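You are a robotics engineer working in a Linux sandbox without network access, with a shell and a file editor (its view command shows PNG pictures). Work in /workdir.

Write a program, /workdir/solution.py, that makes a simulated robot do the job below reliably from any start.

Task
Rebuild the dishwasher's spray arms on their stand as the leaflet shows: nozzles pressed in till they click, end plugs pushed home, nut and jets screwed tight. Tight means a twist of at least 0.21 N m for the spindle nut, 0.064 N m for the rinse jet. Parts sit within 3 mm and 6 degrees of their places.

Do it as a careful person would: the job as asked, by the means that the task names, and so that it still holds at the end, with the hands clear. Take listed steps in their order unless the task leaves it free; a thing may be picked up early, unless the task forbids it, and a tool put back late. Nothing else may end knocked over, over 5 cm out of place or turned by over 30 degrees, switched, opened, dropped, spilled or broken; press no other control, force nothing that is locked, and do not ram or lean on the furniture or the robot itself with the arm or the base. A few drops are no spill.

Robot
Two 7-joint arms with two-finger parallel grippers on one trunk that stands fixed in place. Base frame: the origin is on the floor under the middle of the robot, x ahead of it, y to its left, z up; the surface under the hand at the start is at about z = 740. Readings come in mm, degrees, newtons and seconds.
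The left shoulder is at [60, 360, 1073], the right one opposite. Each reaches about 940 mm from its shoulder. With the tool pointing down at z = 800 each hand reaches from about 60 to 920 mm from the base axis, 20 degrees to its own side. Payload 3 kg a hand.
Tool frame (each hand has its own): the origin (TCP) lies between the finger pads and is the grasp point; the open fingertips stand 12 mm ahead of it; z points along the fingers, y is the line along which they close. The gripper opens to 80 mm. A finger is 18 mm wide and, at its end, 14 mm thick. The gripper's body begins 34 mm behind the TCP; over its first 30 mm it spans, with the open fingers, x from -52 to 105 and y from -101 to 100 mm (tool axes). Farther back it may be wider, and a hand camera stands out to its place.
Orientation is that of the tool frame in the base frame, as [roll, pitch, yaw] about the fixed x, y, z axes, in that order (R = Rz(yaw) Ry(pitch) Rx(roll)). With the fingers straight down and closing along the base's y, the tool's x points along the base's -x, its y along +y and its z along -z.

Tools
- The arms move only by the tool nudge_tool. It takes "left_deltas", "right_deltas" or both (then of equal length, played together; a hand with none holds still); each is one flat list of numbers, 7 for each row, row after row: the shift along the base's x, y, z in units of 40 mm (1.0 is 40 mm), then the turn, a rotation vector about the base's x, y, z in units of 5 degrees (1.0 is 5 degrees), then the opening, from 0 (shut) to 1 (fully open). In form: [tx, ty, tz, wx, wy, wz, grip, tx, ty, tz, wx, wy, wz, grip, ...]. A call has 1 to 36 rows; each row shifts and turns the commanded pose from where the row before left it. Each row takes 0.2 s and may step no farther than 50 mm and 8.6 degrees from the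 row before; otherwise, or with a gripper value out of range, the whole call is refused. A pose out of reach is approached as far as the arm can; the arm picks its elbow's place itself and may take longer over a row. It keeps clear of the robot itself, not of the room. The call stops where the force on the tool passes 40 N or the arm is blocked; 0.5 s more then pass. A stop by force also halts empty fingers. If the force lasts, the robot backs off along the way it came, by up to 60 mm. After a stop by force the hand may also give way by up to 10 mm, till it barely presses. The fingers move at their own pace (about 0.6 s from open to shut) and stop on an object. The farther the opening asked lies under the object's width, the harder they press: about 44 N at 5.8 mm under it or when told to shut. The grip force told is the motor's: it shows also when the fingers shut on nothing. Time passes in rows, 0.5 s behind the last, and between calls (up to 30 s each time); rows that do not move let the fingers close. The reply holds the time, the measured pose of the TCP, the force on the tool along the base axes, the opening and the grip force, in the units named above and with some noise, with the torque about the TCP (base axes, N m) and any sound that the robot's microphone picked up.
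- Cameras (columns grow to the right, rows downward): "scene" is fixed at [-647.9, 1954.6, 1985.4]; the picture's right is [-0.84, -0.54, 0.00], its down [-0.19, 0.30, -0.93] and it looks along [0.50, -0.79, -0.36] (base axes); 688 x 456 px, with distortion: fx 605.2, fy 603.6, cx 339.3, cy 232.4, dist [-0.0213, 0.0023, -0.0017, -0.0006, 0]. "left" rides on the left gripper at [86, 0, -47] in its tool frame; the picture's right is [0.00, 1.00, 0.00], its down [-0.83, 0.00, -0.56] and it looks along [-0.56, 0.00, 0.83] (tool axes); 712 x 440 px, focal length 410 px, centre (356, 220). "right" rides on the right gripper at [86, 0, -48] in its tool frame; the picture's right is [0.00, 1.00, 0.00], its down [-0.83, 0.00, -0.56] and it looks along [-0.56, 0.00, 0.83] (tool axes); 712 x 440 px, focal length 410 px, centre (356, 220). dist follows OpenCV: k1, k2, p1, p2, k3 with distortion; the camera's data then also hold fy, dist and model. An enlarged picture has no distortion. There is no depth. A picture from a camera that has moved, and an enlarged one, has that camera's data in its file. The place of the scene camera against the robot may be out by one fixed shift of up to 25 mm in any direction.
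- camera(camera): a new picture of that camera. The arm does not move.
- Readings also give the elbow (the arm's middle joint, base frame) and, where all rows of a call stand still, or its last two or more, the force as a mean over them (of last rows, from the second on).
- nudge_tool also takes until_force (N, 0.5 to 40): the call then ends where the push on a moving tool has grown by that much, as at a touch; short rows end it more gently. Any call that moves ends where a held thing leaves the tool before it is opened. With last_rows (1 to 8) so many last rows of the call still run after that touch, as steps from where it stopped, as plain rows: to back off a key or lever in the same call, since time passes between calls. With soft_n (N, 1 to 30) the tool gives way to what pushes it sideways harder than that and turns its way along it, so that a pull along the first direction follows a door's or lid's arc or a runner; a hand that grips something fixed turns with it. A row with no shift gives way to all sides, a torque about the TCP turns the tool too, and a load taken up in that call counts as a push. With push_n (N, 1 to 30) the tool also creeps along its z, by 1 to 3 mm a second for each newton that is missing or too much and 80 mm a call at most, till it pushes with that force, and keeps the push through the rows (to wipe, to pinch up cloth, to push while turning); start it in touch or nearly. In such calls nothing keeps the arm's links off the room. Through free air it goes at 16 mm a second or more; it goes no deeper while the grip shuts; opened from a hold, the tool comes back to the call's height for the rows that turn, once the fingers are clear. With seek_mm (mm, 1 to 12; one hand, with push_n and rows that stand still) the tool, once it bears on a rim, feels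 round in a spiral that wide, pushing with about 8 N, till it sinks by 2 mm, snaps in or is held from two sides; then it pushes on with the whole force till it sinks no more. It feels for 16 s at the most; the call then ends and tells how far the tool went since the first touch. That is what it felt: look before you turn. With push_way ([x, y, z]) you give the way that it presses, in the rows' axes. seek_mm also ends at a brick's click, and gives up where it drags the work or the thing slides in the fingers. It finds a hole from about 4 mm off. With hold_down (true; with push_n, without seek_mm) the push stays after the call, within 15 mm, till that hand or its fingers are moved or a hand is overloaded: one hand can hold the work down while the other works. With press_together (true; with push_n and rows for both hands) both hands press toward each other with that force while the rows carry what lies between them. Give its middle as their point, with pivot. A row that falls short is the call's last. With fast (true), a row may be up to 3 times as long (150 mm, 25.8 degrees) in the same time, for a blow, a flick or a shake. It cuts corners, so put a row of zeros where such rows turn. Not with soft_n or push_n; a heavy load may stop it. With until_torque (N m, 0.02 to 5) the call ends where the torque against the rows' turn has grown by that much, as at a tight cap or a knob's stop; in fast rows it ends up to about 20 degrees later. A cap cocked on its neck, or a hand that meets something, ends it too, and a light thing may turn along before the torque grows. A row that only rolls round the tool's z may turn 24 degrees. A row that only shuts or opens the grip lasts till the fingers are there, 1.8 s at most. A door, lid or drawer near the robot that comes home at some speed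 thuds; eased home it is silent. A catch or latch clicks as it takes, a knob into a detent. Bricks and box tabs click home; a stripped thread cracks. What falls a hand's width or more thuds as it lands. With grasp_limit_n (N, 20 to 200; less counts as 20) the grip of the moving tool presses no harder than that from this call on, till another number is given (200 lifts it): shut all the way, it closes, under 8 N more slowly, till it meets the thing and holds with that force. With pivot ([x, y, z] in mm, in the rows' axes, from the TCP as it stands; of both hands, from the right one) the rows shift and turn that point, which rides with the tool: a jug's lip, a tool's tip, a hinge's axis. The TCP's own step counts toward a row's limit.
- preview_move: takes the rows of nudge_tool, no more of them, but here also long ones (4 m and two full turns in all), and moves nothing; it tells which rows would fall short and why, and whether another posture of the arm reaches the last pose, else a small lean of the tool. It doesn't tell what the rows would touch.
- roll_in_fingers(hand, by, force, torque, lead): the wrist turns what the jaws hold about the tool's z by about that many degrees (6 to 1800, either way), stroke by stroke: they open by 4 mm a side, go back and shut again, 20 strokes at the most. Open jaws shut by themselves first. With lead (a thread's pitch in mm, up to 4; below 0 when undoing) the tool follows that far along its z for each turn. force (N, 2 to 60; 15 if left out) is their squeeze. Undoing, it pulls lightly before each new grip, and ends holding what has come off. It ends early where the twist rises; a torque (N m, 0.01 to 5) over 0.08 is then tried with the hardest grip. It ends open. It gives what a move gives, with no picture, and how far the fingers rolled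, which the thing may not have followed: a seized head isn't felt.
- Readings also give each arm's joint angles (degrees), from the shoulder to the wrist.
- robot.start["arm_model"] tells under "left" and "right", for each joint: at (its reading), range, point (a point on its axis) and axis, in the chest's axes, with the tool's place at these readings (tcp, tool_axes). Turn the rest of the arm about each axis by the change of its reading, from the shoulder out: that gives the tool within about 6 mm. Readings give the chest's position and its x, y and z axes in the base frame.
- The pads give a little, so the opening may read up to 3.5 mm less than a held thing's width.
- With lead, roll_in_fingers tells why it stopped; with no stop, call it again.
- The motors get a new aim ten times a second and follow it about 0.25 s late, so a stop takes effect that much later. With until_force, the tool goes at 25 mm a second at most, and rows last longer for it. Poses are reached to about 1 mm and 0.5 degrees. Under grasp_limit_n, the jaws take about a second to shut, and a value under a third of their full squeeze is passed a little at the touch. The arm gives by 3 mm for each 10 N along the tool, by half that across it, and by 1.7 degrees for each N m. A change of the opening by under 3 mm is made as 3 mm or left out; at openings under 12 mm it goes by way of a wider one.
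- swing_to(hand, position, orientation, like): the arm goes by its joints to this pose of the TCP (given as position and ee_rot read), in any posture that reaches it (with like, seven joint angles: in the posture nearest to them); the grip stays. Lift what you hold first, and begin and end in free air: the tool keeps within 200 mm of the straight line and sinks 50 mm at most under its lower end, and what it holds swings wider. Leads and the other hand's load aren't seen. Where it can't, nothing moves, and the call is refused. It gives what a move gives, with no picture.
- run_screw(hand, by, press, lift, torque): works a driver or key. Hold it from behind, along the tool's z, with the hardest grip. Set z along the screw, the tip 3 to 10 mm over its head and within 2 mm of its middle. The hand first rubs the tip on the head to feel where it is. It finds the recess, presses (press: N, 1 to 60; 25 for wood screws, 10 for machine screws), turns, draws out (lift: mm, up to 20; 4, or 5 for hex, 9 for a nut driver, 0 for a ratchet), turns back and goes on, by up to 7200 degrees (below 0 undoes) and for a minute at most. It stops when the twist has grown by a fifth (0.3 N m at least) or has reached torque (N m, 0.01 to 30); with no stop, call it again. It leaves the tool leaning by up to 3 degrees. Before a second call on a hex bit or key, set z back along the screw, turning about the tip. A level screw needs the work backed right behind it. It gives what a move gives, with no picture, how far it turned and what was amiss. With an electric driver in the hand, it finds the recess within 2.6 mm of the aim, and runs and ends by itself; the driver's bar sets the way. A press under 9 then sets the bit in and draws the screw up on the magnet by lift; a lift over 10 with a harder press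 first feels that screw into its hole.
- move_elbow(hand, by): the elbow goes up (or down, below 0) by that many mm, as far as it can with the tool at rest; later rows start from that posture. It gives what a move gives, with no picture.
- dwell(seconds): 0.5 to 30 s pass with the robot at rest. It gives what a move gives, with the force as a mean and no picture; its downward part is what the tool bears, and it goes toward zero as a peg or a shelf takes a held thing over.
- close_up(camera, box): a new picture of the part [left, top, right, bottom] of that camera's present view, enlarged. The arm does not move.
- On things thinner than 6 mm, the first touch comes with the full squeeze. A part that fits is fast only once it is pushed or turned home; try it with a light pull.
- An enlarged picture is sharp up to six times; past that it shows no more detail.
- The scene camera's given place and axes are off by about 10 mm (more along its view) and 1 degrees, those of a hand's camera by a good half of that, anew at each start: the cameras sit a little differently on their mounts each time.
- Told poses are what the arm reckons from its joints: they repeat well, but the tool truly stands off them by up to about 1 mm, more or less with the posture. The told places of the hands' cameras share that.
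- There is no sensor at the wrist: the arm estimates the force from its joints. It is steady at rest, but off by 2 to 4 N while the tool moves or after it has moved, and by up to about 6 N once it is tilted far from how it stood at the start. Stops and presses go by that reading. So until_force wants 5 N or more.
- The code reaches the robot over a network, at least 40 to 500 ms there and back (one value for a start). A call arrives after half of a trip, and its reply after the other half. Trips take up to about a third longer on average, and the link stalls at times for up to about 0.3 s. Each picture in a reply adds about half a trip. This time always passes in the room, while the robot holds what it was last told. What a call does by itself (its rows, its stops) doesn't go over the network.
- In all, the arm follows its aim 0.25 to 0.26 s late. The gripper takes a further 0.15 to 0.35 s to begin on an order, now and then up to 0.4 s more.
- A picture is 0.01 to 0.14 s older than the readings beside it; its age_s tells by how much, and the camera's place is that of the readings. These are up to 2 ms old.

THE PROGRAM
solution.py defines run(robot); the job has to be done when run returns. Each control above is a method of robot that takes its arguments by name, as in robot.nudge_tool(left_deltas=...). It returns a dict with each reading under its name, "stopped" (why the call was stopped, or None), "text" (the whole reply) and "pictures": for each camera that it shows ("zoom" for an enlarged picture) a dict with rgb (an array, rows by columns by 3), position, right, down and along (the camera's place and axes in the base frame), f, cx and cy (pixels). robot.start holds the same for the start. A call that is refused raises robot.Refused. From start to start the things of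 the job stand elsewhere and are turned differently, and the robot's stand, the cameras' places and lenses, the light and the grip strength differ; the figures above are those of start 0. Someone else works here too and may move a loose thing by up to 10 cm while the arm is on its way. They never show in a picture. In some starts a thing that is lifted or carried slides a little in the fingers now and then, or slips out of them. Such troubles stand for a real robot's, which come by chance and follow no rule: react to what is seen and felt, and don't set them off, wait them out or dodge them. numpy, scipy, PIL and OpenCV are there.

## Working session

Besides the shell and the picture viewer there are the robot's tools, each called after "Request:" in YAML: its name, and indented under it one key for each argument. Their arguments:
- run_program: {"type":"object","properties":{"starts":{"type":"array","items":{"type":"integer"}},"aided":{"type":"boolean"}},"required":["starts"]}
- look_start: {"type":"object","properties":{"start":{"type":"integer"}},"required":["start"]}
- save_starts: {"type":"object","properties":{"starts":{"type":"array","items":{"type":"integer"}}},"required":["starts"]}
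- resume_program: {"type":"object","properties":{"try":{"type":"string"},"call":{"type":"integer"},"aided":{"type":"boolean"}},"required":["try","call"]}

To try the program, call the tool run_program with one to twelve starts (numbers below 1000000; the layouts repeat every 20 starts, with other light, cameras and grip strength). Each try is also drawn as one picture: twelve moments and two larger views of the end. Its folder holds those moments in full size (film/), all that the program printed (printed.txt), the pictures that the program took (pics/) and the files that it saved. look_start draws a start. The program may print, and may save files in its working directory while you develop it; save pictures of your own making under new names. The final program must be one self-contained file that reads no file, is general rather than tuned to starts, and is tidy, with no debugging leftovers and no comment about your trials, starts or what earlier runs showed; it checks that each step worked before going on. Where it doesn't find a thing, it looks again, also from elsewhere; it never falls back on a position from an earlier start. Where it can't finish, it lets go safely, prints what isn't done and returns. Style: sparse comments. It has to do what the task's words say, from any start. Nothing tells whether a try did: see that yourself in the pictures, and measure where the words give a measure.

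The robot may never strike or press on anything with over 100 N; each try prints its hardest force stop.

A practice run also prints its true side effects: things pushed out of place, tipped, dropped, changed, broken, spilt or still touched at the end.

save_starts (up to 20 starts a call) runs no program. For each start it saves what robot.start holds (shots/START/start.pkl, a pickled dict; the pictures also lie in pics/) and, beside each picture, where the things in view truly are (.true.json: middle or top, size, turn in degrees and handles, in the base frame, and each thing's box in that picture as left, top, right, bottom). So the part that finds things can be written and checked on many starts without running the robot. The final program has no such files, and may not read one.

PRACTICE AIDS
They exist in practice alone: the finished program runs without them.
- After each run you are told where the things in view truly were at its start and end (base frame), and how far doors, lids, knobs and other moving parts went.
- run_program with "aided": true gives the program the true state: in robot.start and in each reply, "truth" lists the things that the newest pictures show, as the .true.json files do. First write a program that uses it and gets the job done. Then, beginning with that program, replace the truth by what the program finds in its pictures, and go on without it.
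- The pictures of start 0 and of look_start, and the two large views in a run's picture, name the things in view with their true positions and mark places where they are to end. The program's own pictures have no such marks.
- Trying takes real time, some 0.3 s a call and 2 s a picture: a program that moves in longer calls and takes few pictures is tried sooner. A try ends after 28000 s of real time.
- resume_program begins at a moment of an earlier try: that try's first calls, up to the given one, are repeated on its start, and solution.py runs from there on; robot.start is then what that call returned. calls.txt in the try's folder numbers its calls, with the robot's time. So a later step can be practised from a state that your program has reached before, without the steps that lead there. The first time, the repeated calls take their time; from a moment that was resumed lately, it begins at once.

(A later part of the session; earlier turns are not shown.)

```bash
cd /workdir; cat src/d_arm.py src/e_site.py
```

```text
# ---------------------------------------------------------------- the arms

class Trouble(Exception):
    """A step didn't go as planned."""


def stance(yaw, pitch=0.0):
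    """Tool axes: fingers down, the camera behind; a positive pitch raises the camera."""
    return rz(yaw) @ ry(pitch) @ DOWN


def lean_and_yaw(R):
    lean = swing(-EZ, R[:, 2])
    return turn_of(lean), heading((lean.T @ R @ DOWN)[:, 0])


def straight(a, b, step, step_angle=7.5):
    gap = a.gap(b)
    n = max(1, int(np.ceil(max(norm(gap[:3]) / step, norm(gap[3:]) / step_angle))))
    return [a.toward(b, (k + 1) / n) for k in range(n)]


class Arm:
    def __init__(self, robot, side):
        self.robot, self.side, self.sign = robot, side, 1 if side == 'left' else -1
        model, chest = robot.start['arm_model'][side], vec(*robot.start['chest position'])
        self.rest, self.limits = vec(*model['at']), np.array(model['range'], float)
        self.pivots, self.axes = np.array(model['point']) + chest, unit(model['axis'])
        self.opening, self.mount, self.cast = 80.0, MOUNT, None
        self.load, self.came_from, self.other_holds, self.clicked = None, None, [], False
        self.home = Pose((330, self.sign * 700, 1100), stance(self.sign * 30))
        self.note(robot.start)
        self.rest_pose = self.aim = self.pose

    def note(self, reply):
        self.clicked |= bool(re.search(r'heard:.*(snap|click)', reply.get('text', '')))
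        angles = reply[self.side + '_ee_rot']
        self.pose = Pose(reply[self.side + '_position'], Rotation.from_euler('xyz', angles, degrees=True).as_matrix())
        self.width = reply[self.side + '_width']
        self.force = vec(*reply[self.side + '_wrist_force'])
        self.joints = vec(*reply[self.side + '_joint angles'])
        return reply

    @property
    def parked(self):
        return norm(self.pose.p - self.home.p) < 10

    def bearing(self, p):
        return heading(p - self.pivots[0])

    def solve(self, poses):
        """Joint angles for the poses, and the room that is left to the limits (degrees; below 0: out of reach)."""
        goal_p, goal_R = np.array([t.p for t in poses]), np.array([t.R for t in poses])
        q = np.tile(self.rest, (len(poses), 1))
        swivel = np.array([self.bearing(p) for p in goal_p]) - self.bearing(self.rest_pose.p)
        yaws = np.array([lean_and_yaw(R)[1] for R in goal_R]) - lean_and_yaw(self.rest_pose.R)[1]
        q[:, 0] += swivel * np.sign(self.axes[0, 2])
        q[:, 6] += (yaws - swivel) * np.sign(self.axes[6, 2])
        middle = self.limits[6].mean()
        for _ in range(30):
            R, p, axes, pivots = np.tile(np.eye(3), (len(q), 1, 1)), np.zeros((len(q), 3)), [], []
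            for axis, pivot, dq in zip(self.axes, self.pivots, (q - self.rest).T):
                axes.append(R @ axis)
                pivots.append(R @ pivot + p)
                R = R @ turn(np.outer(dq, axis))
                p = pivots[-1] - R @ pivot
            p, R = R @ self.rest_pose.p + p, R @ self.rest_pose.R
            miss = np.c_[(goal_p - p) / 300, np.radians(turn_of(goal_R @ R.transpose(0, 2, 1)))]
            J = np.stack([np.c_[np.cross(a, p - c) / 300, a] for a, c in zip(axes, pivots)], 2)
            dq = np.degrees(np.einsum('nij,ni->nj', J, np.linalg.solve(
                J @ J.transpose(0, 2, 1) + 0.002 * np.eye(6), miss[..., None])[..., 0]))
            q += dq / np.maximum(1, np.abs(dq).max(1, keepdims=True) / 15)
        q[:, 6] = middle + wrap(q[:, 6] - middle)
        room = np.minimum(q - self.limits[:, 0], self.limits[:, 1] - q).min(1)
        # Keep away from a stretched elbow, from a wrist that would flip, and from the other hand's resting place.
        room = np.min([room, q[:, 3] - 33, 84 - np.abs(q[:, 4]), q[:, 5] * np.cos(np.radians(q[:, 4])) + 1], 0)
        apart = np.linalg.norm(goal_p[:, :2] - self.home.p[:2] * (1, -1), axis=1) > 340
        return q, np.where(apart & (np.linalg.norm(miss, axis=1) < 0.004), room, -99)

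    def glide(self, a, b, step=40.0):
        """Poses from a to b. The tool passes through upright, and turns the way round that the last joint allows."""
        (lean_a, yaw_a), (lean_b, yaw_b) = lean_and_yaw(a.R), lean_and_yaw(b.R)
        q = self.solve([a, b])[0]
        last = self.joints[6] if norm(a.gap(self.pose)[3:]) < 5 and norm(a.p[:2] - self.pose.p[:2]) < 60 else q[0, 6]
        needed = (q[1, 6] - last) * np.sign(self.axes[6, 2]) + self.bearing(b.p) - self.bearing(a.p)
        spin = needed + wrap(yaw_b - yaw_a - needed)
        middle = (lean_a + lean_b) / 2 * (norm(lean_a - lean_b) < 25)
        tilt = 2 * max(norm(lean_a - middle), norm(lean_b - middle))
        n = 2 * int(np.ceil(max(norm(b.p - a.p) / step, (abs(spin) + 0.6 * tilt) / 7.5, np.hypot(spin, tilt) / 7, 1) / 2))
        return [Pose(a.p + t * (b.p - a.p), turn(middle + abs(2 * t - 1) * ((lean_a, lean_b)[int(t > 0.5)] - middle)) @ stance(yaw_a + t * spin))
                for t in (np.arange(n) + 1) / n]

    def rows(self, poses):
        gaps = [a.gap(b) for a, b in zip([self.aim] + poses, poses)]
        return [float(x) for g in gaps for x in (*g[:3] / 40, *g[3:] / 5, self.opening / 80)]

    def can(self, poses):
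        reply = self.robot.preview_move(**{self.side + '_deltas': self.rows(poses)})
        return self.side + ' hand would fall short' not in reply

    def play(self, poses, **options):
        """Runs through the poses, one for each row. Gives the reason if it was stopped."""
        for k in range(0, len(poses), 36):
            part = poses[k:k + 36]
            stopped = self.note(self.robot.nudge_tool(**{self.side + '_deltas': self.rows(part)}, **options))['stopped']
            if not stopped and k + 36 < len(poses) and norm(part[-1].gap(self.pose)) > 10:
                stopped = 'out of reach'
            self.aim = self.pose if stopped else part[-1]
            if stopped:
                return stopped

    def fly(self, poses, settle=2):
        """A move through free air; the aim is kept in step with where the tool gets to."""
        stopped = self.play(poses + poses[-1:] * settle)
        gap = self.aim.gap(self.pose)
        astray = max(norm(gap[:3]) / 2, norm(gap[3:]))
        self.aim = self.aim.toward(self.pose, 1.0 if astray > 1 else 0.4)
        if stopped or astray > 5:
            raise Trouble(f'the {self.side} arm did not get through ({stopped or "out of reach"})')

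    def move(self, goal, step=30.0, within=np.inf):
        self.fly(straight(self.aim, goal, step))
        self.close_in(goal, within)

    def close_in(self, goal, within):
        for _ in range(3):
            gap = self.pose.gap(goal)
            if max(norm(gap[:3]), norm(gap[3:])) < within:
                break
            self.fly([self.aim.nudged(gap)])

    def press(self, shift, force, step):
        """Moves straight by that shift, or till a touch. Gives whether it touched."""
        return bool(self.play(straight(self.aim, self.aim.shifted(shift), step), until_force=force))

    def feel(self, way):
        """Feels round for the hole that the held part has missed."""
        self.play([self.aim] * 4, push_n=9, push_way=[float(x) for x in way], seek_mm=3)
        self.aim = self.pose

    def ease(self):
        """Stops pushing."""
        self.play([self.pose] * 2)

    def back_off(self, shift):
        self.play(straight(self.aim, self.pose.shifted(shift), 8))
        self.aim = self.pose

    def twist(self, by, torque, lead):
        """Turns the part between the fingers on its thread. Gives the twist that was reached, if one ended it."""
        text = self.note(self.robot.roll_in_fingers(hand=self.side, by=by, force=15, torque=torque, lead=lead))['text']
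        self.aim, self.opening = self.pose, self.width
        slipped = re.search(r'at about ([\d.]+) N m', text)
        return torque if 'rose to the torque' in text else float(slipped[1]) if slipped else 0.0

    @property
    def contorted(self):
        return np.abs(self.joints - self.solve([self.pose])[0][0])[:6].max() > 65 or self.joints[5] < 2

    def unwind(self):
        """Swings a high arm into its usual posture. Straight moves from its rest may end with the elbow on the wrong side."""
        goal = Pose((620, self.sign * 280, 1060), stance(0))
        usual = self.solve([goal])[0][0]
        try:
            self.note(self.robot.swing_to(hand=self.side, position=goal.p.tolist(), orientation=[180, 0, 180], like=usual.tolist()))
        except self.robot.Refused:
            log('REFUSED swing')
            self.lift_elbow()
        self.aim = self.pose

    def lift_elbow(self):
        self.note(self.robot.move_elbow(hand=self.side, by=300))
        self.aim = self.pose

    def set_jaws(self, opening, **options):
        self.opening = float(np.clip(opening, 0, 80))
        self.play([self.aim] * 2, **options)

    def check_hold(self):
        if self.width < 6:
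            raise Trouble(f'the {self.load[0].name} slipped out')

    def outline(self, load=None):
        """Points on the hand and on what it holds, in the tool's frame."""
        load = load or self.load
        return np.vstack([HAND[::3], finger_points(max(self.width, self.opening))] + ([load[1](load[0].shape.cloud)] if load else []))

    def blockers(self, tool):
        return [(finger_shape(self.width), tool)] + ([(self.load[0].shape, tool @ self.load[1])] if self.load else [])

    def would_see(self, tool, points, bodies):
        """The share of the points that the camera would show with the tool in that pose."""
        return Sight(tool @ self.mount, self.blockers(tool)).shows(points, bodies).mean()

    def look(self, points=None):
        """A picture from the hand's camera; with points, an enlarged one of them."""
        camera, box = self.pose @ self.mount, None
        if points is not None:
            q = camera.inv()(points)
            uv = np.clip(vec(356, 220) + 410 * q[:, :2] / np.maximum(q[:, 2:], 10), 0, (712, 440))
            half = vec(356, 220) * np.clip(np.max((np.ptp(uv, axis=0) + 12) / (712, 440)), 1 / 6, 1)
            middle = np.clip((uv.min(0) + uv.max(0)) / 2, half, (712, 440) - half)
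            box = [int(x) for x in (*middle - half, *middle + half)] if half[0] < 320 else None
        if box:
            picture = self.robot.close_up(camera=self.side, box=box)['pictures']['zoom']
        else:
            picture = self.robot.camera(camera=self.side)['pictures'][self.side]
        axes = Rotation.from_matrix(np.column_stack([picture[k] for k in ('right', 'down', 'along')])).as_matrix()
        tool = Pose(self.pose.p, axes @ MOUNT.R.T)
        return View(picture, tool, self.mount, self.blockers(tool), self.cast)
# ---------------------------------------------------------------- what stands where

BENCH = (vec(180, -760), vec(1140, 760))
FLOORS = (TABLE + BOARD_TOP, TABLE, TABLE + PLATE_TOP, TABLE + WASH_TOP)
SURE = 0.42
STOCK = dict(stand=1, board=2, leaflet=1, blue=4, red=2, plug=2, ring=1, jet=2, wash=1, rinse=1, coupling=1, bush=1, nut=1)


class Thing:
    """One thing on the bench. Once it is fitted, its pose is kept relative to its host."""

    def __init__(self, kind):
        self.kind, self.shape, self.name = kind, kind.shape, kind.name
        self.host = self.local = None
        self.lost, self.held, self.snags = True, False, 0

    @property
    def pose(self):
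        return self.host.pose @ self.local if self.host else self.local

    @property
    def middle(self):
        return self.pose(self.shape.middle)

    @property
    def present(self):
        return not (self.lost or self.held) and (not self.host or self.host.present)

    def place(self, pose):
        self.local, self.lost = self.host.pose.inv() @ pose if self.host else pose, False

    def attach(self, host):
        pose, self.host = self.pose, host
        self.place(pose)

    def lose(self):
        self.attach(None)
        self.lost, self.held = True, False

    def rides_on(self, other):
        return self.host is not None and (self.host is other or self.host.rides_on(other))


class Terrain:
    """A height map in millimetre cells. What clears it can also be lowered and lifted straight."""

    def __init__(self, bodies):
        self.size = (BENCH[1] - BENCH[0]).astype(int)
        self.maps = {0: np.full(self.size, TABLE, np.float32)}
        for shape, pose in bodies:
            cloud = pose(shape.cloud)
            (i0, j0), (i1, j1) = self.cells(cloud.min(0) - 2), self.cells(cloud.max(0) + 2)
            xy = np.mgrid[i0:i1 + 1, j0:j1 + 1].reshape(2, -1).T + BENCH[0]
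            patch = self.maps[0][i0:i1 + 1, j0:j1 + 1]
            patch[:] = np.maximum(patch, shape.heights(pose, xy).reshape(patch.shape))

    def cells(self, points):
        return np.clip((points[..., :2] - BENCH[0] + 0.5).astype(int), 0, self.size - 1)

    def height(self, points, margin=0):
        if margin not in self.maps:
            disc = cv2.getStructuringElement(cv2.MORPH_ELLIPSE if margin < 12 else cv2.MORPH_RECT, (2 * margin + 1,) * 2)
            self.maps[margin] = cv2.dilate(self.maps[0], disc)
        cells = self.cells(points)
        return self.maps[margin][cells[..., 0], cells[..., 1]]

    def headroom(self, points, margin):
        """For each set of points, the least height over whatever stands within the margin."""
        return (points[..., 2] - self.height(points, margin)).min(-1)

    def level_with(self, points, floor):
        return np.abs(self.height(points, 2) - floor) < 1.5


class Site:
    def __init__(self):
        self.things = [Thing(KINDS[name]) for name, count in STOCK.items() for _ in range(count)]

    def all(self, kind):
        return [t for t in self.things if t.kind is kind]

    def bodies(self, but=None):
        return [(t.shape, t.pose) for t in self.things if t is not but and t.present]

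    def terrain(self, but=None):
        return Terrain(self.bodies(but))

    def settle(self, views, thing, pose, spread=4.0):
        """Sharpens a guess of a resting thing. Gives its pose and how well the pictures bear it out."""
        kind, level = thing.kind, abs(pose.R[2, 2]) > 0.99
        riders = [t for t in self.things if t.host is thing and t.kind.stem and not t.held]
        shape = Group(thing.shape, [(t.shape, t.local) for t in riders]) if riders else thing.shape
        others = [t for t in self.things if t is not thing and t not in riders and (t.present or t.rides_on(thing))]
        blockers = [(t.shape, pose @ thing.pose.inv() @ t.pose if t.rides_on(thing) else t.pose) for t in others]
        views = [v for v in views if v.shows(pose(shape.cloud[::5]), blockers).mean() > (0.02 if thing.host else 0.15)]
        if not views:
            return pose, None
        spun = not level or kind.order < 24
        grain = float(np.clip(spread / 3, 1.0, shape.radius / 8))
        spin = spun * min(30, np.degrees(spread / shape.radius) + 4 * (kind.shape is RINSE_ARM))

        def match(guess):
            seen, merit = fit(views, shape, guess, (2, 2, 0.2, 0, 0, spun * (2 if thing.host else 5)), 1.5, blockers)
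            colour = tint(views, kind, seen, blockers)
            return seen, merit * min(1.0, colour / 0.5 if thing.lost else 1.0 if thing.host else 0.6 + colour)

        def search(yaw):
            return match(home_in(views, shape, pose.spun(yaw, shape.middle), (spread, spread, 0), grain, spin, blockers))

        best = search(0) if thing.lost else max(match(pose), search(0), key=lambda found: found[1])
        if best[1] < 0.6 and not (level or thing.host) and spread > shape.radius / 2:
            turned = max(map(search, range(45, 360, 45)), key=lambda found: found[1])
            best = turned if turned[1] > best[1] + 0.1 * (not thing.lost) else best
        return best

    def find(self, views, kind, usual=True, region=BENCH, least=SURE):
        """Looks for the lost things of a kind: where they are kept, or in any way that they can lie."""
        lost = [t for t in self.all(kind) if t.lost and not t.held]
        if not lost:
            return
        terrain, found = self.terrain(), []
        tall = [(shape, pose) for shape, pose in self.bodies() if shape is not BOARD]
        ways = list(itertools.product(kind.rests, FLOORS))
        if not kind.grips:
            ways = [(kind.rests[0], TABLE)]
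        elif usual:
            ways = [(kind.rests[0], FLOORS[0])] + [(kind.rests[1], TABLE)] * (kind.shape is NOZZLE)
        for rest, floor in ways:
            if kind.stem and rest is kind.rests[0] and floor != FLOORS[0]:
                continue
            for guess in guesses(views, kind, rest, floor, region, len(lost) + 3, tall, terrain.level_with):
                pose, merit = self.settle(views, lost[0], guess, 4 if kind.grips else 12)
                if merit and merit > (0.6 if kind.shape is LEAFLET else least):
                    found.append((merit, pose))
        for merit, pose in sorted(found, key=lambda f: -f[0]):
            middle = pose(kind.shape.middle)
            if lost and all(norm((t.middle - middle)[:2]) > kind.shape.radius for t in self.all(kind) if t.present):
                log('found', kind.name, ps(pose), round(merit, 2))
                thing = min(lost, key=lambda t: norm(t.middle - middle) if t.pose else np.inf)
                lost.remove(thing)
                if kind.shape is STAND and thing.pose and pose.R[:, 0] @ thing.pose.R[:, 0] < 0:
                    pose = pose @ Pose(R=rz(180))
                thing.place(pose)
```

```bash
cd /workdir; W=200 dev/lg 032_start48 425 | grep -v "hyp\| sight " | head -70
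```

```text
[428 909s]   . nudge_tool {'left_deltas': 7, 'until_force': 9} [705.0, 363.3, 776.2] [-179.9, 15.1, 90.5] F[0.8, 1.6, 2.3] T[0.02, 0.32, -0.05] w50.4 g0.0 q[-36, 50, 35, 102, -20, 38, -84]
[433 917s] grip end plug 35.3 36 [ 0.11 -0.31 -0.24  0.2   0.1  -0.22]
[437 930s]   . nudge_tool {'left_deltas': 15, 'until_force': 5} [652.0, 346.6, 776.9] [179.9, -45.2, -119.8] F[0.4, 3.9, 2.8] T[0.04, 0.09, 0.11] w35.3 g31.9 q[-21, 51, 15, 91, 24, 71, 38] stopped in 
[437 930s] laid [ 0.57  0.46 -1.3  -0.14  0.16  0.13] [0.4 3.9 2.8]
[440 935s] plan end plug left 0.7 final [645.   335.   769.35] [60. -0.] [472.95  26.31 783.55] [15. -0.] [-5.85  0.    2.  ] 36 7.0
[441 935s]   . preview_move {'left_deltas': 17} every row is in reach
[442 935s]   . preview_move {'left_deltas': 19} every row is in reach
[445 941s] plan end plug left 0.8 final [651.   343.32 772.48] [61. 13.] [472.95  26.31 783.55] [15. -0.] [-4.55  0.    2.  ] 36 7.0
[446 941s]   . preview_move {'left_deltas': 3} every row is in reach
[447 941s]   . preview_move {'left_deltas': 23} every row is in reach
[453 954s]   . nudge_tool {'left_deltas': 6, 'until_force': 9} [652.0, 345.4, 776.7] [-179.8, -13.2, -119.4] F[0.3, 2.3, 1.0] T[-0.08, 0.15, 0.1] w50.2 g0.1 q[-7, 38, 7, 111, 12, 39, 50]
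[458 962s] grip end plug 35.3 36 [ 0.16 -0.37  0.21 -0.13  0.18  0.11]
[460 967s] TROUBLE the left arm did not get through (stopped in row 11 (left hand): the held thing left the tool; the commanded pose is now the measured one)
[466 979s] found end plug [557.7 158.  749. ] z[-0.95 -0.32  0.  ] yaw -161.4 0.82
[466 979s] TROUBLE found no way to take the end plug
[467 990s] plan end plug left 5.0 RELAY [774.47 362.   760.03] [92. 23.] [725.   435.   768.13] [-90. -37.] [-3.73  0.   16.01] 36 7.0
[468 990s]   . preview_move {'left_deltas': 18} every row is in reach
[469 990s]   . preview_move {'left_deltas': 23} every row is in reach
[477 1014s]   . nudge_tool {'left_deltas': 6, 'until_force': 9} [773.8, 365.3, 775.6] [-179.8, -22.7, -90.2] F[-0.5, 2.5, 2.4] T[-0.13, 0.13, -0.06] w50.0 g0.1 q[-7, 54, 3, 81, 27, 50, 66]
[479 1018s] grip end plug 35.3 36 [-0.22 -0.04 -0.33 -0.2  -0.18 -0.15]
[483 1031s]   . nudge_tool {'left_deltas': 15, 'until_force': 5} [724.8, 446.5, 779.2] [179.8, 37.5, 89.7] F[0.7, 4.2, 2.7] T[-0.17, 0.06, -0.21] w35.3 g32.2 q[-46, 61, 39, 87, 2, 53, -112] stopped in
[483 1031s] laid [-0.2  -0.27  0.07 -0.   -0.16 -0.18] [0.7 4.2 2.7]
[486 1036s] plan end plug left 0.7 final [725.   435.   769.34] [-90.   0.] [473.55  26.5  783.56] [-165.    0.] [-5.85 -0.    2.  ] 36 7.0
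[487 1036s]   . preview_move {'left_deltas': 15} every row is in reach
[488 1036s]   . preview_move {'left_deltas': 19} every row is in reach
[491 1041s] plan end plug left 0.8 final [725.21 445.23 772.46] [-89. -13.] [473.55  26.5  783.56] [-165.    0.] [-4.55 -0.    2.  ] 36 7.0
[492 1041s]   . preview_move {'left_deltas': 3} every row is in reach
[493 1041s]   . preview_move {'left_deltas': 27} every row is in reach
[498 1052s]   . nudge_tool {'left_deltas': 6, 'until_force': 9} [724.6, 448.2, 775.7] [-180.0, 13.1, 91.1] F[0.3, 1.7, 1.3] T[-0.05, 0.03, -0.1] w50.2 g0.0 q[-33, 50, 26, 95, -11, 42, -95]
[503 1060s] grip end plug 35.3 36 [ 0.13 -0.09 -0.29 -0.1  -0.   -0.24]
[508 1069s] load 508 end plug [-0.11 -0.29 -0.19 -0.    0.   -0.  ] 0.58 35.3
[510 1069s] mouth 510 wash arm [0.1  0.23 0.56] 0.84
[515 1080s] over [ 0.24  0.03  0.03  0.09  0.03 -0.02] [-0.8  1.8  0.3]
[516 1084s]   . nudge_tool {'left_deltas': 15, 'until_force': 6} [472.8, 26.1, 787.6] [-179.9, 0.0, 15.4] F[-2.1, 1.9, -0.9] T[-0.29, -0.32, -0.02] w35.3 g32.0 q[-1, 35, 36, 127, -41, 30, -97]
[516 1084s] advance 1 6 False 2.4 [-2.1  1.9 -0.9] False
[517 1087s]   . nudge_tool {'left_deltas': 13, 'until_force': 11} [475.7, 26.1, 787.6] [-179.9, 0.3, 14.8] F[-3.5, 0.7, -0.7] T[-0.29, -0.01, -0.2] w35.3 g32.4 q[-1, 35, 36, 127, -41, 31, -98] stopped
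[517 1087s] advance -10 11 True -0.4 [-3.5  0.7 -0.7] False
[522 1091s] inspect 522 end plug [ 0.08 -0.06 -0.57  0.13  0.23  0.9 ] -0.1 0.82
[522 1091s] TRUTH [('spray arm stand', [626.0, 66.0, 793.0], -165.0, 0), ('steel wash arm', [627.0, 67.0, 788.0], 15.0, 0), ('arm end plug', [543.0, 153.0, 749.0], 19.0, 0), ('arm end plug', [488.0, 3
[522 1091s] TROUBLE found no way to take the end plug
[528 1110s] found end plug [557.9 157.9 749. ] z[-0.95 -0.32  0.  ] yaw -161.1 0.83
[528 1110s] TROUBLE found no way to take the end plug
[533 1126s] found end plug [557.8 158.1 749. ] z[-0.94 -0.33  0.  ] yaw -160.8 0.83
[533 1126s] TROUBLE found no way to take the end plug
[538 1143s] found end plug [557.8 158.2 749. ] z[-0.94 -0.33  0.  ] yaw -160.9 0.82
[538 1143s] TROUBLE found no way to take the end plug
[543 1161s] found end plug [558. 158. 749.] z[-0.95 -0.32  0.  ] yaw -161.1 0.83
[543 1161s] TROUBLE found no way to take the end plug
[548 1179s] found end plug [557.9 158.2 749. ] z[-0.94 -0.33  0.  ] yaw -160.7 0.83
[548 1179s] TROUBLE found no way to take the end plug
[553 1196s] found end plug [557.7 158.3 749. ] z[-0.94 -0.33  0.  ] yaw -160.7 0.83
[553 1196s] TROUBLE found no way to take the end plug
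[558 1214s] found end plug [557.9 157.9 749. ] z[-0.95 -0.32  0.  ] yaw -161.3 0.83
[558 1214s] TROUBLE found no way to take the end plug
[563 1231s] found end plug [557.9 157.9 749. ] z[-0.95 -0.32  0.  ] yaw -161.3 0.83
[563 1231s] TROUBLE found no way to take the end plug
[568 1248s] found end plug [557.8 157.8 749. ] z[-0.95 -0.32  0.  ] yaw -161.3 0.83
[568 1248s] TROUBLE found no way to take the end plug
[573 1266s] found end plug [558.  158.2 749. ] z[-0.94 -0.33  0.  ] yaw -160.9 0.83
[573 1266s] TROUBLE found no way to take the end plug
[573 1266s] Traceback (most recent call last):
  File "solution.py", line 2210, in run
    for seats in job.steps: job.do_step(seats)
  File "solution.py", line 2106, in do_step
    self.fit_one([seat for seat in seats if not seat.part])
  File "solution.py", line 2085, in fit_one
    plan = self.approach(thing, seats)
  File "solution.py", line 1609, in approach
    plan = self.plan(thing, seats)
  File "solution.py", line 1582, in plan
```

```bash
cd /workdir; cat dev/mv.py; python3 dev/mv.py 2 1 032_48:461-466,570-573; cat src/b_parts.py
```

```text
# mv.py cols scale run:n,n,... run:n-n
exec(open('/workdir/dev/lib.py').read())
K={k.name:k for k in KINDS.values()}; ims=[]
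for a in sys.argv[3:]:
  run,spec=a.split(':'); run=run if 'start' in run else run.replace('_','_start'); al=nums(run); ns=[]
  for s in spec.split(','):
    lo,hi=(map(int,s.split('-')) if '-' in s else (int(s),)*2); ns+=[n for n in al if lo<=n<=hi]
  try: D=pickle.load(open(f'/workdir/runs/{run}/draw.pkl','rb'))
  except Exception: D=[]
  for n in ns:
    v=loadv(run,n); im=draw(v,[(K[d[1]].shape,Pose(d[2],d[3])) for d in D if d[0]==n and d[1] not in('board',) and not os.environ.get('RAW')])[::-1,::-1].copy()
    cv2.putText(im,run[9:]+' '+str(n),(8,425),0,1.1,(255,255,0),2); ims.append(im)
mont(ims,int(sys.argv[1]),sc=float(sys.argv[2]),flip=False)
# ---------------------------------------------------------------- the things (mm)

TABLE = 740.0
BOARD_TOP = 20.0
PLATE_TOP = 10.0
BOSS_TOP = 30.0
WASH_TOP = 52.0
SPINDLE_TOP = 107.0
WASH_HOLES = {'blue': (-82, -48, 48, 82), 'red': (-116, 116)}
WASH_END = 145.0
RINSE_HOLES = (-92, 92)
MOUNT = Pose((85.8, 0, -47.5), ry(-34.23) @ rz(90))


def rectangle(x, y, z):
    return [(x / 2, y / 2, z), (-x / 2, y / 2, z), (-x / 2, -y / 2, z), (x / 2, -y / 2, z)]


def stand_shape():
    s = Shape().box((260, 110, PLATE_TOP), 0, fillet=1.5, edges='t')
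    s.lathe([(19.75, PLATE_TOP), (19.75, BOSS_TOP - 1), (19.2, BOSS_TOP - 0.4)], faint=[2])
    s.lathe([(4.9, BOSS_TOP), (4.9, SPINDLE_TOP - 0.9), (4.2, SPINDLE_TOP - 0.2)], faint=[0, 1])
    for x in (-100, 100):
        s.box((9.8, 51.8, 23.5), PLATE_TOP, (x, 0), 0.6, 's')
        for k in (-1, 1):
            s.box((9.8, 4.6, 11.5), 33.5, (x, k * 23.6), 0.6, 't')
            s.line((x + k * 4.3, -17, 32.9), (x + k * 4.3, 17, 32.9), k * EX, EZ, 0.6)
    return s


def wash_shape():
    s = Shape().box((2 * WASH_END, 36, 18), 0).box((36, 36, 10), 18, edges='ts').loop(rectangle(20.6, 20.6, 28))
    for x in WASH_HOLES['blue'] + WASH_HOLES['red']:
        s.ring(4.5, 18, (x, 0))
    for x in (-WASH_END, WASH_END):
        s.loop([(x, 15, 15), (x, -15, 15), (x, -15, 3), (x, 15, 3)])
    return s


def rinse_shape():
    s = Shape().box((220, 18, 12), 0).box((31.8, 31.8, 16), 0).ring(5.7, 16)
    for x in RINSE_HOLES:
        s.ring(4, 12, (x, 0))
    return s


def coupling_shape():
    s = Shape().box((19.7, 19.7, 10), 0, fillet=1, edges='sb').box((32, 32, 10), 10, fillet=1, edges='tb')
    return s.box((19.7, 19.7, 10), 20, fillet=1, edges='ts').ring(5.6, 0).ring(5.6, 30)


def leaflet_shape():
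    """A tent card; its printed face looks along -x."""
    s = Shape()
    face = [vec(-96.5, -210, 0), vec(-96.5, 210, 0), vec(0, 210, 265), vec(0, -210, 265)]
    slopes = unit([(-265, 0, 96.5), (265, 0, 96.5)])
    rim = [a + (b - a) * t for a, b in zip(face, face[1:] + face[:1]) for t in np.linspace(0, 1, 20)]
    s._solid(np.r_[slopes, [EY, -EY, -EZ]], [slopes[0, 2] * 265] * 2 + [210, 210, 0], rim)
    return s.loop(face).line(face[0], face[1]).line(face[0], face[1])


def finger_shape(width):
    s = Shape()
    for k in (-1, 1):
        y = k * width / 2
        s.box((17.5, 14, 17.5), -5.5, (0, y + k * 7), edges='')
        s.box((20, 17, 28.5), -34, (0, y + k * 16.5), edges='')
        s.line((8.75, y + k * 9, -3), (8.75, y + k * 9, 8))
        s.line((8.75, y + k * 13.8, -2), (8.75, y + k * 13.8, 8))
        s.line((8.75, y + k * 1.5, -5.5), (8.75, y + k * 7, -5.5))
        s.line((5.25, y + k * 1.5, 8.5), (5.25, y + k * 11, 8.5), EX, EZ, 3.5)
    return s


def skin(size, at, step):
    """Points on a block's faces."""
    points = np.stack(np.meshgrid(*[np.linspace(-s / 2, s / 2, 2 + int(s / step)) for s in size]), -1).reshape(-1, 3)
    return points[(np.abs(points) > vec(*size) / 2 - 0.01).any(1)] + at


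def finger_points(width):
    rim = [(0, 12), (3, 12), (5.5, 12), (7.9, 11), (9, 8.5), (9, 5), (9, 1), (9, -5), (9.5, -12), (10, -20), (10.5, -28)]
    return np.array([(i * x, j * (width / 2 + y), z) for x, z in rim for i in (-1, 1) for j in (-1, 1)
                     for y in np.linspace(0, min(26, 18.5 - 0.375 * z), 5)])


def hand_points():
    wrist = [rz(a) @ vec(r, 0, z) for a in range(0, 360, 12) for r, z in
             ((48, -104), (60, -115), (70, -125), (70, -145), (70, -170), (70, -210), (70, -290))]
    return np.vstack([skin((37, 202, 26), (0, 0, -47), 7), skin((50, 204, 36), (0, 0, -86), 13),
                      skin((22, 32, 36), (-41, 0, -63), 7), skin((20, 26, 36), (86, 0, -65), 7),
                      skin((12, 26, 24), (102, 0, -69), 7), skin((30, 12, 22), (64, 0, -80), 7),
                      skin((26, 12, 14), (36, 0, -85), 7), wrist])


STAND, BOARD, LEAFLET, HAND = stand_shape(), Shape().box((310, 220, 20), 0), leaflet_shape(), hand_points()
LEAFLET_FOOT = Shape().box((40, 420, 0.1), 0, (-76.5, 0), edges='').line((-96.5, -210, 0), (-96.5, 210, 0))
WASH_ARM, RINSE_ARM, COUPLING = wash_shape(), rinse_shape(), coupling_shape()
BUSH = Shape().lathe([(16, 0), (16, 3.9)]).lathe([(9.6, 3.9), (9.6, 16.5), (8.1, 18)]).ring(5.5, 0).ring(5.5, 18)
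RING = Shape().lathe([(14, 0.2), (14, 7.6)]).ring(5.6, 0).ring(5.6, 7.8)
NUT = Shape().lathe([(11, 0), (11, 4)], faint=[1]).lathe([(15.7, 4), (15.7, 15.7)]).ring(5.3, 0).ring(5.3, 15.7)
NOZZLE = Shape().lathe([(2.8, -7), (4.2, -5.5), (4.2, 0)], faint=[1, 2]).lathe([(8.5, 0), (8.5, 11.1), (6, 14)]).ring(2.2, 14.2)
JET = Shape().lathe([(2.8, -6), (3.7, -5), (3.7, 0)], faint=[1, 2]).hexagon(14.7, 0, 11).lathe([(5, 11), (3, 16)])
PLUG = Shape().box((18, 36, 14), 0, fillet=1.6).box((11.4, 29.4, 17.2), 12.8, fillet=1.2, edges='ts')

# The pitch of each thread, the twist that it is tightened with, and the least that will do.
THREADS = {NUT: (1.5, 0.27, 0.225), JET: (1.0, 0.11, 0.08)}

# Colours as log red/green, log blue/green and log brightness: their means, then their spreads.
WOOD = vec(0.275, -0.495, 4.85)
COLOURS = {name: (vec(*c[:3]), vec(*c[3:])) for name, c in dict(
    board=(0.0, -0.11, 5.0, 0.08, 0.1, 0.6), slate=(-0.08, -0.02, 4.4, 0.08, 0.09, 0.7),
    steel=(0.08, -0.14, 4.8, 0.13, 0.16, 0.9), white=(0.05, -0.15, 5.35, 0.12, 0.16, 0.45),
    paper=(0.08, -0.2, 5.1, 0.12, 0.14, 0.5), black=(0.05, -0.11, 3.9, 0.14, 0.16, 0.55),
    yellow=(0.3, -1.2, 4.5, 0.16, 0.35, 0.7), brass=(0.3, -1.05, 4.1, 0.15, 0.25, 0.55),
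    green=(-0.54, -0.5, 4.1, 0.28, 0.25, 0.9), blue=(-0.4, 0.45, 4.4, 0.28, 0.28, 0.9),
    red=(1.1, -0.22, 4.2, 0.42, 0.25, 0.9)).items()}


class Grip:
    """Where the pads may take a part: the closing axis, the width, and the patch (middle, half sizes) between them."""

    def __init__(self, axis, width, middle, half, cost=0.0):
        self.frame = Pose(middle, {'x': rz(90), 'y': np.eye(3), 'z': rx(90)}[axis] if isinstance(axis, str) else axis)
        self.width, self.half, self.cost = width, half, cost


def slanting_grip(shape, slant):
    """A grip over the corners of a lying part: good enough to get it out of a tight place."""
    across = (shape.cloud - shape.middle) @ rx(slant)[:, 1]
    return Grip(rx(slant), round(np.ptp(across)), shape.middle + rx(slant)[:, 1] * (across.min() + across.max()) / 2, (2.5, 2.5), 3.0)


class Kind:
    """A sort of thing. It looks alike in `order` turns about its z, and rests as in `rests` (the usual ways first)."""

    def __init__(self, name, shape, colour, order, rests=(np.eye(3),), grips=(), stem=0.0, lays=()):
        self.name, self.shape, self.colour, self.order, self.grips, self.stem = name, shape, colour, order, grips, stem
        self.rests = [self.resting(R) for R in rests]
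        self.lays = [(self.resting(a), self.resting(b)) for a, b in [(rests[0], rests[0]), *lays]]
        if stem:
            self.rests.insert(0, Pose())
        self.turns = [rz(360 * k / order) for k in range(order)]
        body = max(shape.hulls, key=lambda h: np.ptp(h, axis=0).prod())
        self.core = np.vstack([body.mean(0) + s * (body - body.mean(0)) for s in (0.5, 0.75)])

    def resting(self, R):
        return Pose((0, 0, -(self.shape.cloud @ R[2]).min()), R)

    def rockings(self, pose):
        """The pose, and the ways of resting that differ from it by a slight tilt."""
        ups = [rest.R[2] @ spin for rest in self.rests for spin in self.turns[:2] if self.order < 3]
        tilted = [self.resting(pose.R @ swing(up, pose.R[2])) for up in ups if 5 < angle(up, pose.R[2]) < 20]
        return [pose] + [t.shifted(pose.p - self.resting(pose.R).p) for t in tilted]


UPRIGHT, ON_SIDE, UPSIDE_DOWN = np.eye(3), ry(90), rx(180)
NOZZLE_GRIPS = [Grip('y', 17, (0, 0, 5.5), (0, 5.5)), Grip('z', 21.2, (0, 0, 3.6), (2.5, 2.5))]
NOZZLE_GRIPS += [slanting_grip(NOZZLE, slant) for slant in (22.5, 45, 67.5)]
KINDS = dict(
    stand=Kind('stand', STAND, 'slate', 2),
    board=Kind('board', BOARD, 'board', 2),
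    leaflet=Kind('leaflet', LEAFLET, 'paper', 1),
    bush=Kind('bearing bush', BUSH, 'white', 24, [UPRIGHT, ry(117), UPSIDE_DOWN],
              [Grip('y', 19.2, (0, 0, 10.2), (0, 6.3)), Grip('y', 32, (0, 0, 2), (0, 2))], lays=[(ry(117), ry(117))]),
    wash=Kind('wash arm', WASH_ARM, 'steel', 2, [UPRIGHT, rx(90)],
              [Grip('y', 36, (x, 0, 9), (9, 8)) for x in (0, 33)] + [Grip('z', 18, (30, 0, 9), (9, 16))]),
    blue=Kind('blue nozzle', NOZZLE, 'blue', 24, [ON_SIDE, UPSIDE_DOWN], NOZZLE_GRIPS, stem=7),
    red=Kind('red nozzle', NOZZLE, 'red', 24, [ON_SIDE, UPSIDE_DOWN], NOZZLE_GRIPS, stem=7),
    plug=Kind('end plug', PLUG, 'green', 2, [UPRIGHT, ON_SIDE, ry(103), rx(90)],
              [Grip('y', 36, (0, 0, 7), (7.5, 5.5)), Grip('x', 18, (0, 0, 7), (16, 5.5))], lays=[(ry(60), ON_SIDE)]),
    coupling=Kind('square coupling', COUPLING, 'black', 4, [UPRIGHT, ON_SIDE, ry(59)],
                  [Grip('y', 19.7, (0, 0, 25), (9, 4.5)), Grip('y', 32, (0, 0, 15), (15, 4.5))]),
    rinse=Kind('rinse arm', RINSE_ARM, 'steel', 2, [UPRIGHT, rx(90), UPSIDE_DOWN],
               [Grip('y', 31.8, (0, 0, 8), (14, 7.5)), Grip('z', 16, (0, 0, 8), (14, 14))]),
    ring=Kind('thrust ring', RING, 'yellow', 24, [UPRIGHT, ON_SIDE], [Grip('y', 28, (0, 0, 4), (0, 3.8))]),
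    nut=Kind('spindle nut', NUT, 'steel', 24, [UPRIGHT, ON_SIDE, UPSIDE_DOWN],
             [Grip('y', 31.4, (0, 0, 10), (0, 5.7))], lays=[(ON_SIDE, ON_SIDE)]),
    jet=Kind('rinse jet', JET, 'brass', 6, [ON_SIDE],
             [Grip('x', 14.7, (0, 0, 5.5), (4, 5.5)), Grip('y', 17, (0, 0, 5.5), (0, 5.5))], stem=6))
```

View /tmp/m.png

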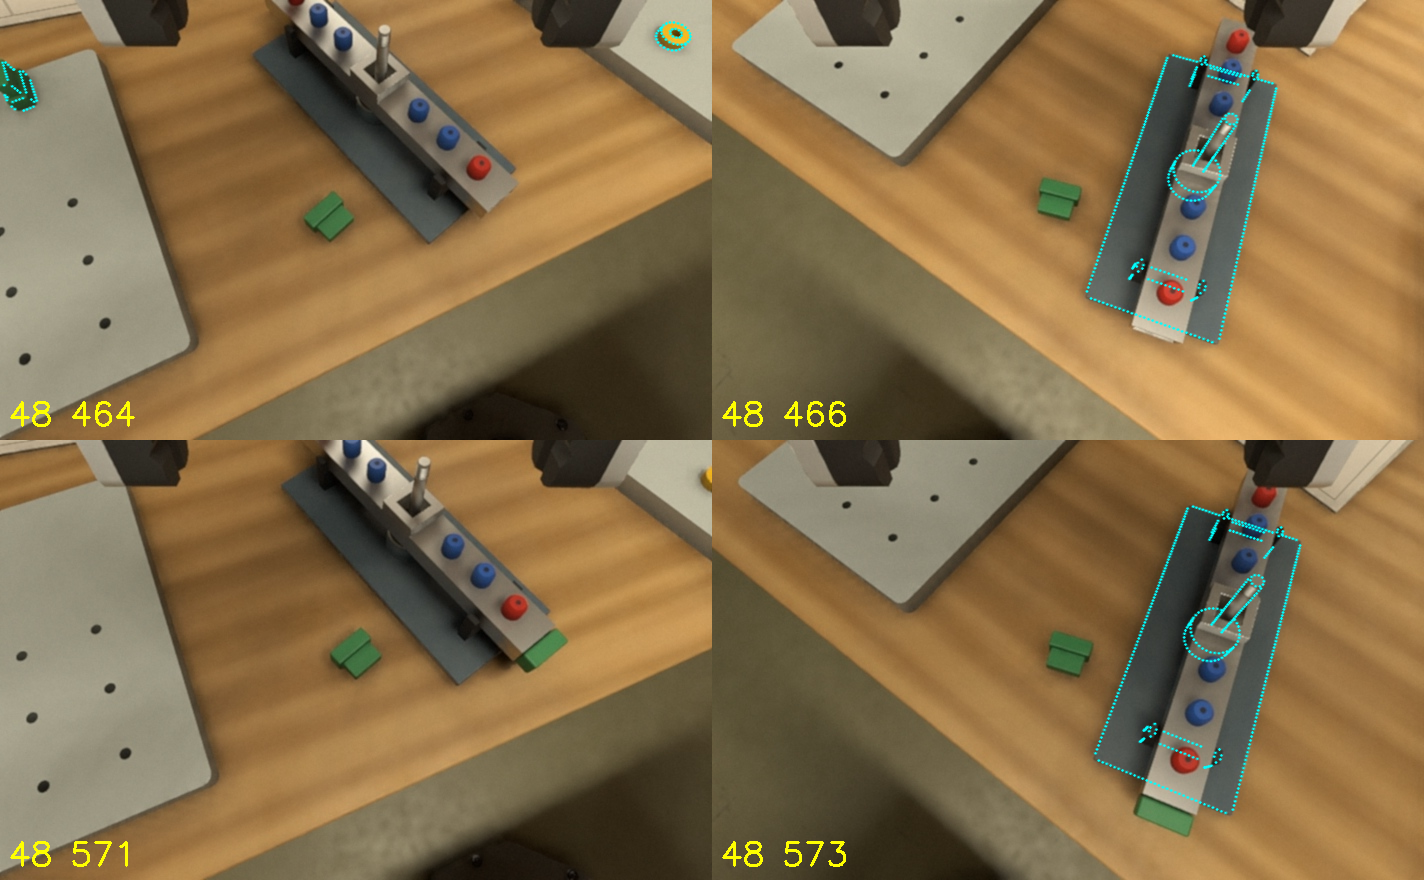

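```bash
cd /workdir; W=170 dev/lg 032_start51 380 | grep -v "hyp\| sight \|preview" | grep -v "  \. " | head -60
```

```text
[381 794s] grip end plug 35.3 36 [ 0.22  0.1   0.17  0.33  0.25 -0.05]
[386 810s] laid [ 0.   -0.27 -1.09  0.3  -0.14  0.04] [ 0.2  0.2 -0.1]
[389 814s] plan end plug left 0.8 final [690.   405.   769.07] [90. -0.] [ 439.95 -102.97  783.26] [29. -0.] [-5.85  0.    2.  ] 36 7.0
[402 834s] grip end plug 35.3 36 [-0.02 -0.12 -0.23  0.01  0.3  -0.05]
[407 844s] load 407 end plug [ 0.58 -0.   -2.26 -0.   13.   -0.  ] 0.86 35.3
[409 844s] mouth 409 wash arm [0.08 0.03 0.01] 0.89
[414 855s] over [0.29 0.25 0.85 0.03 0.15 0.15] [ 2.  -0.8 -2. ]
[415 857s] advance 1 6 True 14.9 [-0.6 -1.2 -1.5] False
[418 870s] advance 1 6 True 8.0 [ 0.  -1.5 -3.2] False
[421 890s] advance 1 6 False 2.0 [-10.1  -0.3  -3.8] False
[422 893s] advance -10 11 False -8.6 [-9.7 -5.9 -2.8] False
[428 900s] load 428 end plug [ 0.19 -0.    0.33  0.   -0.   -0.  ] 0.89 35.3
[430 900s] mouth 430 wash arm [ 0.28  0.03 -0.01] 0.9
[435 911s] over [ 0.05  0.1  -0.14 -0.1  -0.03 -0.2 ] [-0.5  0.4 -2.8]
[436 914s] advance 1 6 True 10.8 [-0.7 -2.1 -2.9] False
[439 923s] advance 1 6 False 0.4 [ 1.  -0.5 -2.7] False
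[440 925s] advance -10 11 True -0.2 [ 0.1 -1.5 -2.5] False
[445 930s] inspect 445 end plug [-5.01 -2.9   0.12  0.34 -0.36  0.35] 5.8 0.61
[445 930s] TRUTH [('spray arm stand', [586.0, -24.0, 793.0], 30.0, 0), ('steel wash arm', [588.0, -23.0, 788.0], 30.0, 0), ('arm end plug', [623.0, 302.0, 775.0], 147.0, 
[449 936s] inspect 449 end plug [-4.02 -2.33 -0.08  0.65 -0.74 -0.46] 4.7 0.51
[449 936s] plan end plug right 1.0 final [ 446.5  -104.89  783.34] [30.  7.] [ 450.52 -102.54  783.34] [30.  7.] [-3.87  0.    2.47] 36 7.0
[463 967s] grip end plug 35.3 36 [-0.49  0.31 -0.74 -0.19  0.14  0.31]
[464 969s] advance 1 6 True 2.3 [-0.8  0.5 -0.7] False
[465 972s] advance -10 11 True 1.0 [-1.2 -0.2 -0.5] False
[470 976s] inspect 470 end plug [-0.21 -0.41 -0.05  0.15 -0.15  0.34] 0.4 0.5
[470 976s] TRUTH [('spray arm stand', [586.0, -24.0, 793.0], 30.0, 0), ('steel wash arm', [588.0, -23.0, 788.0], 30.0, 0), ('arm end plug', [623.0, 302.0, 775.0], 147.0, 
[470 976s] plan end plug left 64.4 RELAY [622.92 301.73 759.8 ] [83. 23.] [675.   375.   767.86] [-90. -37.] [-3.73  0.   16.01] 36 7.0
[482 1010s] grip end plug 35.3 36 [ 0.13 -0.13 -0.45 -0.21 -0.07  0.22]
[486 1022s] laid [ 0.4   0.5   0.67 -0.   -0.16 -0.18] [ 0.8  0.9 -0.9]
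[489 1027s] plan end plug left 65.9 RELAY [675.   375.   769.07] [-90. -38.] [565.   285.   760.07] [-90.  52.] [10.83  0.   15.31] 36 7.0
[494 1038s] plan end plug left 73.9 RELAY [675.64 386.26 771.95] [-89. -13.] [505.   125.   747.79] [-90.  30.] [5.85 0.   7.  ] 36 7.0
[503 1056s] grip end plug 35.3 36 [ 0.01  0.32  0.38 -0.    0.    0.06]
[507 1067s] laid [ 0.6  -0.81 -0.55  0.   -0.26 -0.15] [ 0.6 -0.9 -1.3]
[510 1071s] plan end plug left 73.9 RELAY [505. 125. 749.] [-90.  -0.] [530.   285.   767.95] [-60.  30.] [5.85 0.   7.  ] 36 7.0
[515 1080s] plan end plug left 74.9 RELAY [505.65 134.06 752.17] [-90.   2.] [530.   285.   767.95] [-60.  45.] [5.65 0.   5.49] 36 7.0
[524 1093s] grip end plug 35.3 36 [ 0.07  0.06 -0.09 -0.1   0.2  -0.01]
[528 1103s] laid [-0.09 -0.45  0.14  0.09  0.05 -0.1 ] [ 0.5  0.3 -0.6]
[531 1108s] plan end plug left 74.2 RELAY [530.   285.   769.15] [-60.  -0.] [505.   125.   747.79] [-60.  30.] [5.85 0.   7.  ] 36 7.0
[544 1129s] grip end plug 35.3 36 [-0.44  0.56 -0.43 -0.03  0.45  0.12]
[548 1140s] laid [-0.1  -0.56  0.08 -0.13  0.02  0.15] [ 1.5 -0.2 -0.8]
[551 1144s] plan end plug right 67.7 RELAY [505. 125. 749.] [120.  52.] [530.   285.   760.15] [120. -38.] [-10.29   0.    16.31] 36 7.0
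[564 1177s] grip end plug 35.0 36 [ 0.16 -0.22  0.01  0.03 -0.26 -0.1 ]
[568 1188s] laid [ 0.63  0.65  0.53 -0.05 -0.12 -0.06] [-1.1  0.7  3.6]
[571 1192s] plan end plug right 64.4 RELAY [530.   285.   760.15] [120. -23.] [420.    55.   747.79] [120.  37.] [-3.73  0.   16.01] 36 7.0
[580 1205s] grip end plug 35.3 36 [-0.12 -0.51 -0.45 -0.03 -0.34 -0.07]
[584 1216s] laid [-0.41  0.34 -0.87 -0.13  0.02  0.14] [ 1.6 -0.6  2.3]
[587 1221s] plan end plug right 66.9 RELAY [420.  55. 749.] [120.  52.] [450.   295.   760.36] [120. -38.] [-10.29   0.    16.31] 36 7.0
[598 1241s] grip end plug 35.0 36 [-0.24  0.22 -0.32 -0.   -0.21 -0.01]
[602 1254s] laid [ 0.1  -0.34  0.04  0.03 -0.26  0.02] [0.7 0.  3.1]
[605 1258s] plan end plug right 64.6 RELAY [450.   295.   760.36] [120. -15.] [450.    95.   747.79] [120.  45.] [-2.19  0.   15.16] 36 7.0
[614 1276s] grip end plug 35.3 36 [-0.12  0.34 -0.12  0.12  0.19  0.22]
[618 1288s] laid [ 0.27  0.38 -0.26 -0.05 -0.11  0.07] [ 0.7 -0.1  0.4]
[621 1292s] plan end plug right 66.9 RELAY [450.  95. 749.] [120.  52.] [495.   290.   760.42] [120. -38.] [-10.29   0.    16.31] 36 7.0
[626 1299s] plan end plug right 74.8 RELAY [445.81 103.07 752.21] [120.  13.] [545.   135.   747.79] [180. -30.] [5.85 0.   7.  ] 36 7.0
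[640 1322s] grip end plug 35.3 36 [ 0.04  0.19  0.45  0.15 -0.25 -0.08]
[644 1333s] laid [ 0.14  0.3   0.52  0.   -0.1   0.2 ] [ 0.1 -0.4  3.8]
[647 1337s] plan end plug right 68.5 RELAY [545. 135. 749.] [180.  52.] [470.   295.   760.42] [120. -38.] [-10.29   0.    16.31] 36 7.0
[656 1355s] grip end plug 35.0 36 [ 0.09  0.04  0.19  0.12  0.2  -0.12]
[660 1368s] laid [ 0.29  0.83 -0.16 -0.01 -0.19 -0.02] [-0.5 -0.5  2.6]
[663 1372s] plan end plug right 64.7 RELAY [470.   295.   760.42] [120. -15.] [470.   105.   747.79] [120.  45.] [-2.19  0.   15.16] 36 7.0
```

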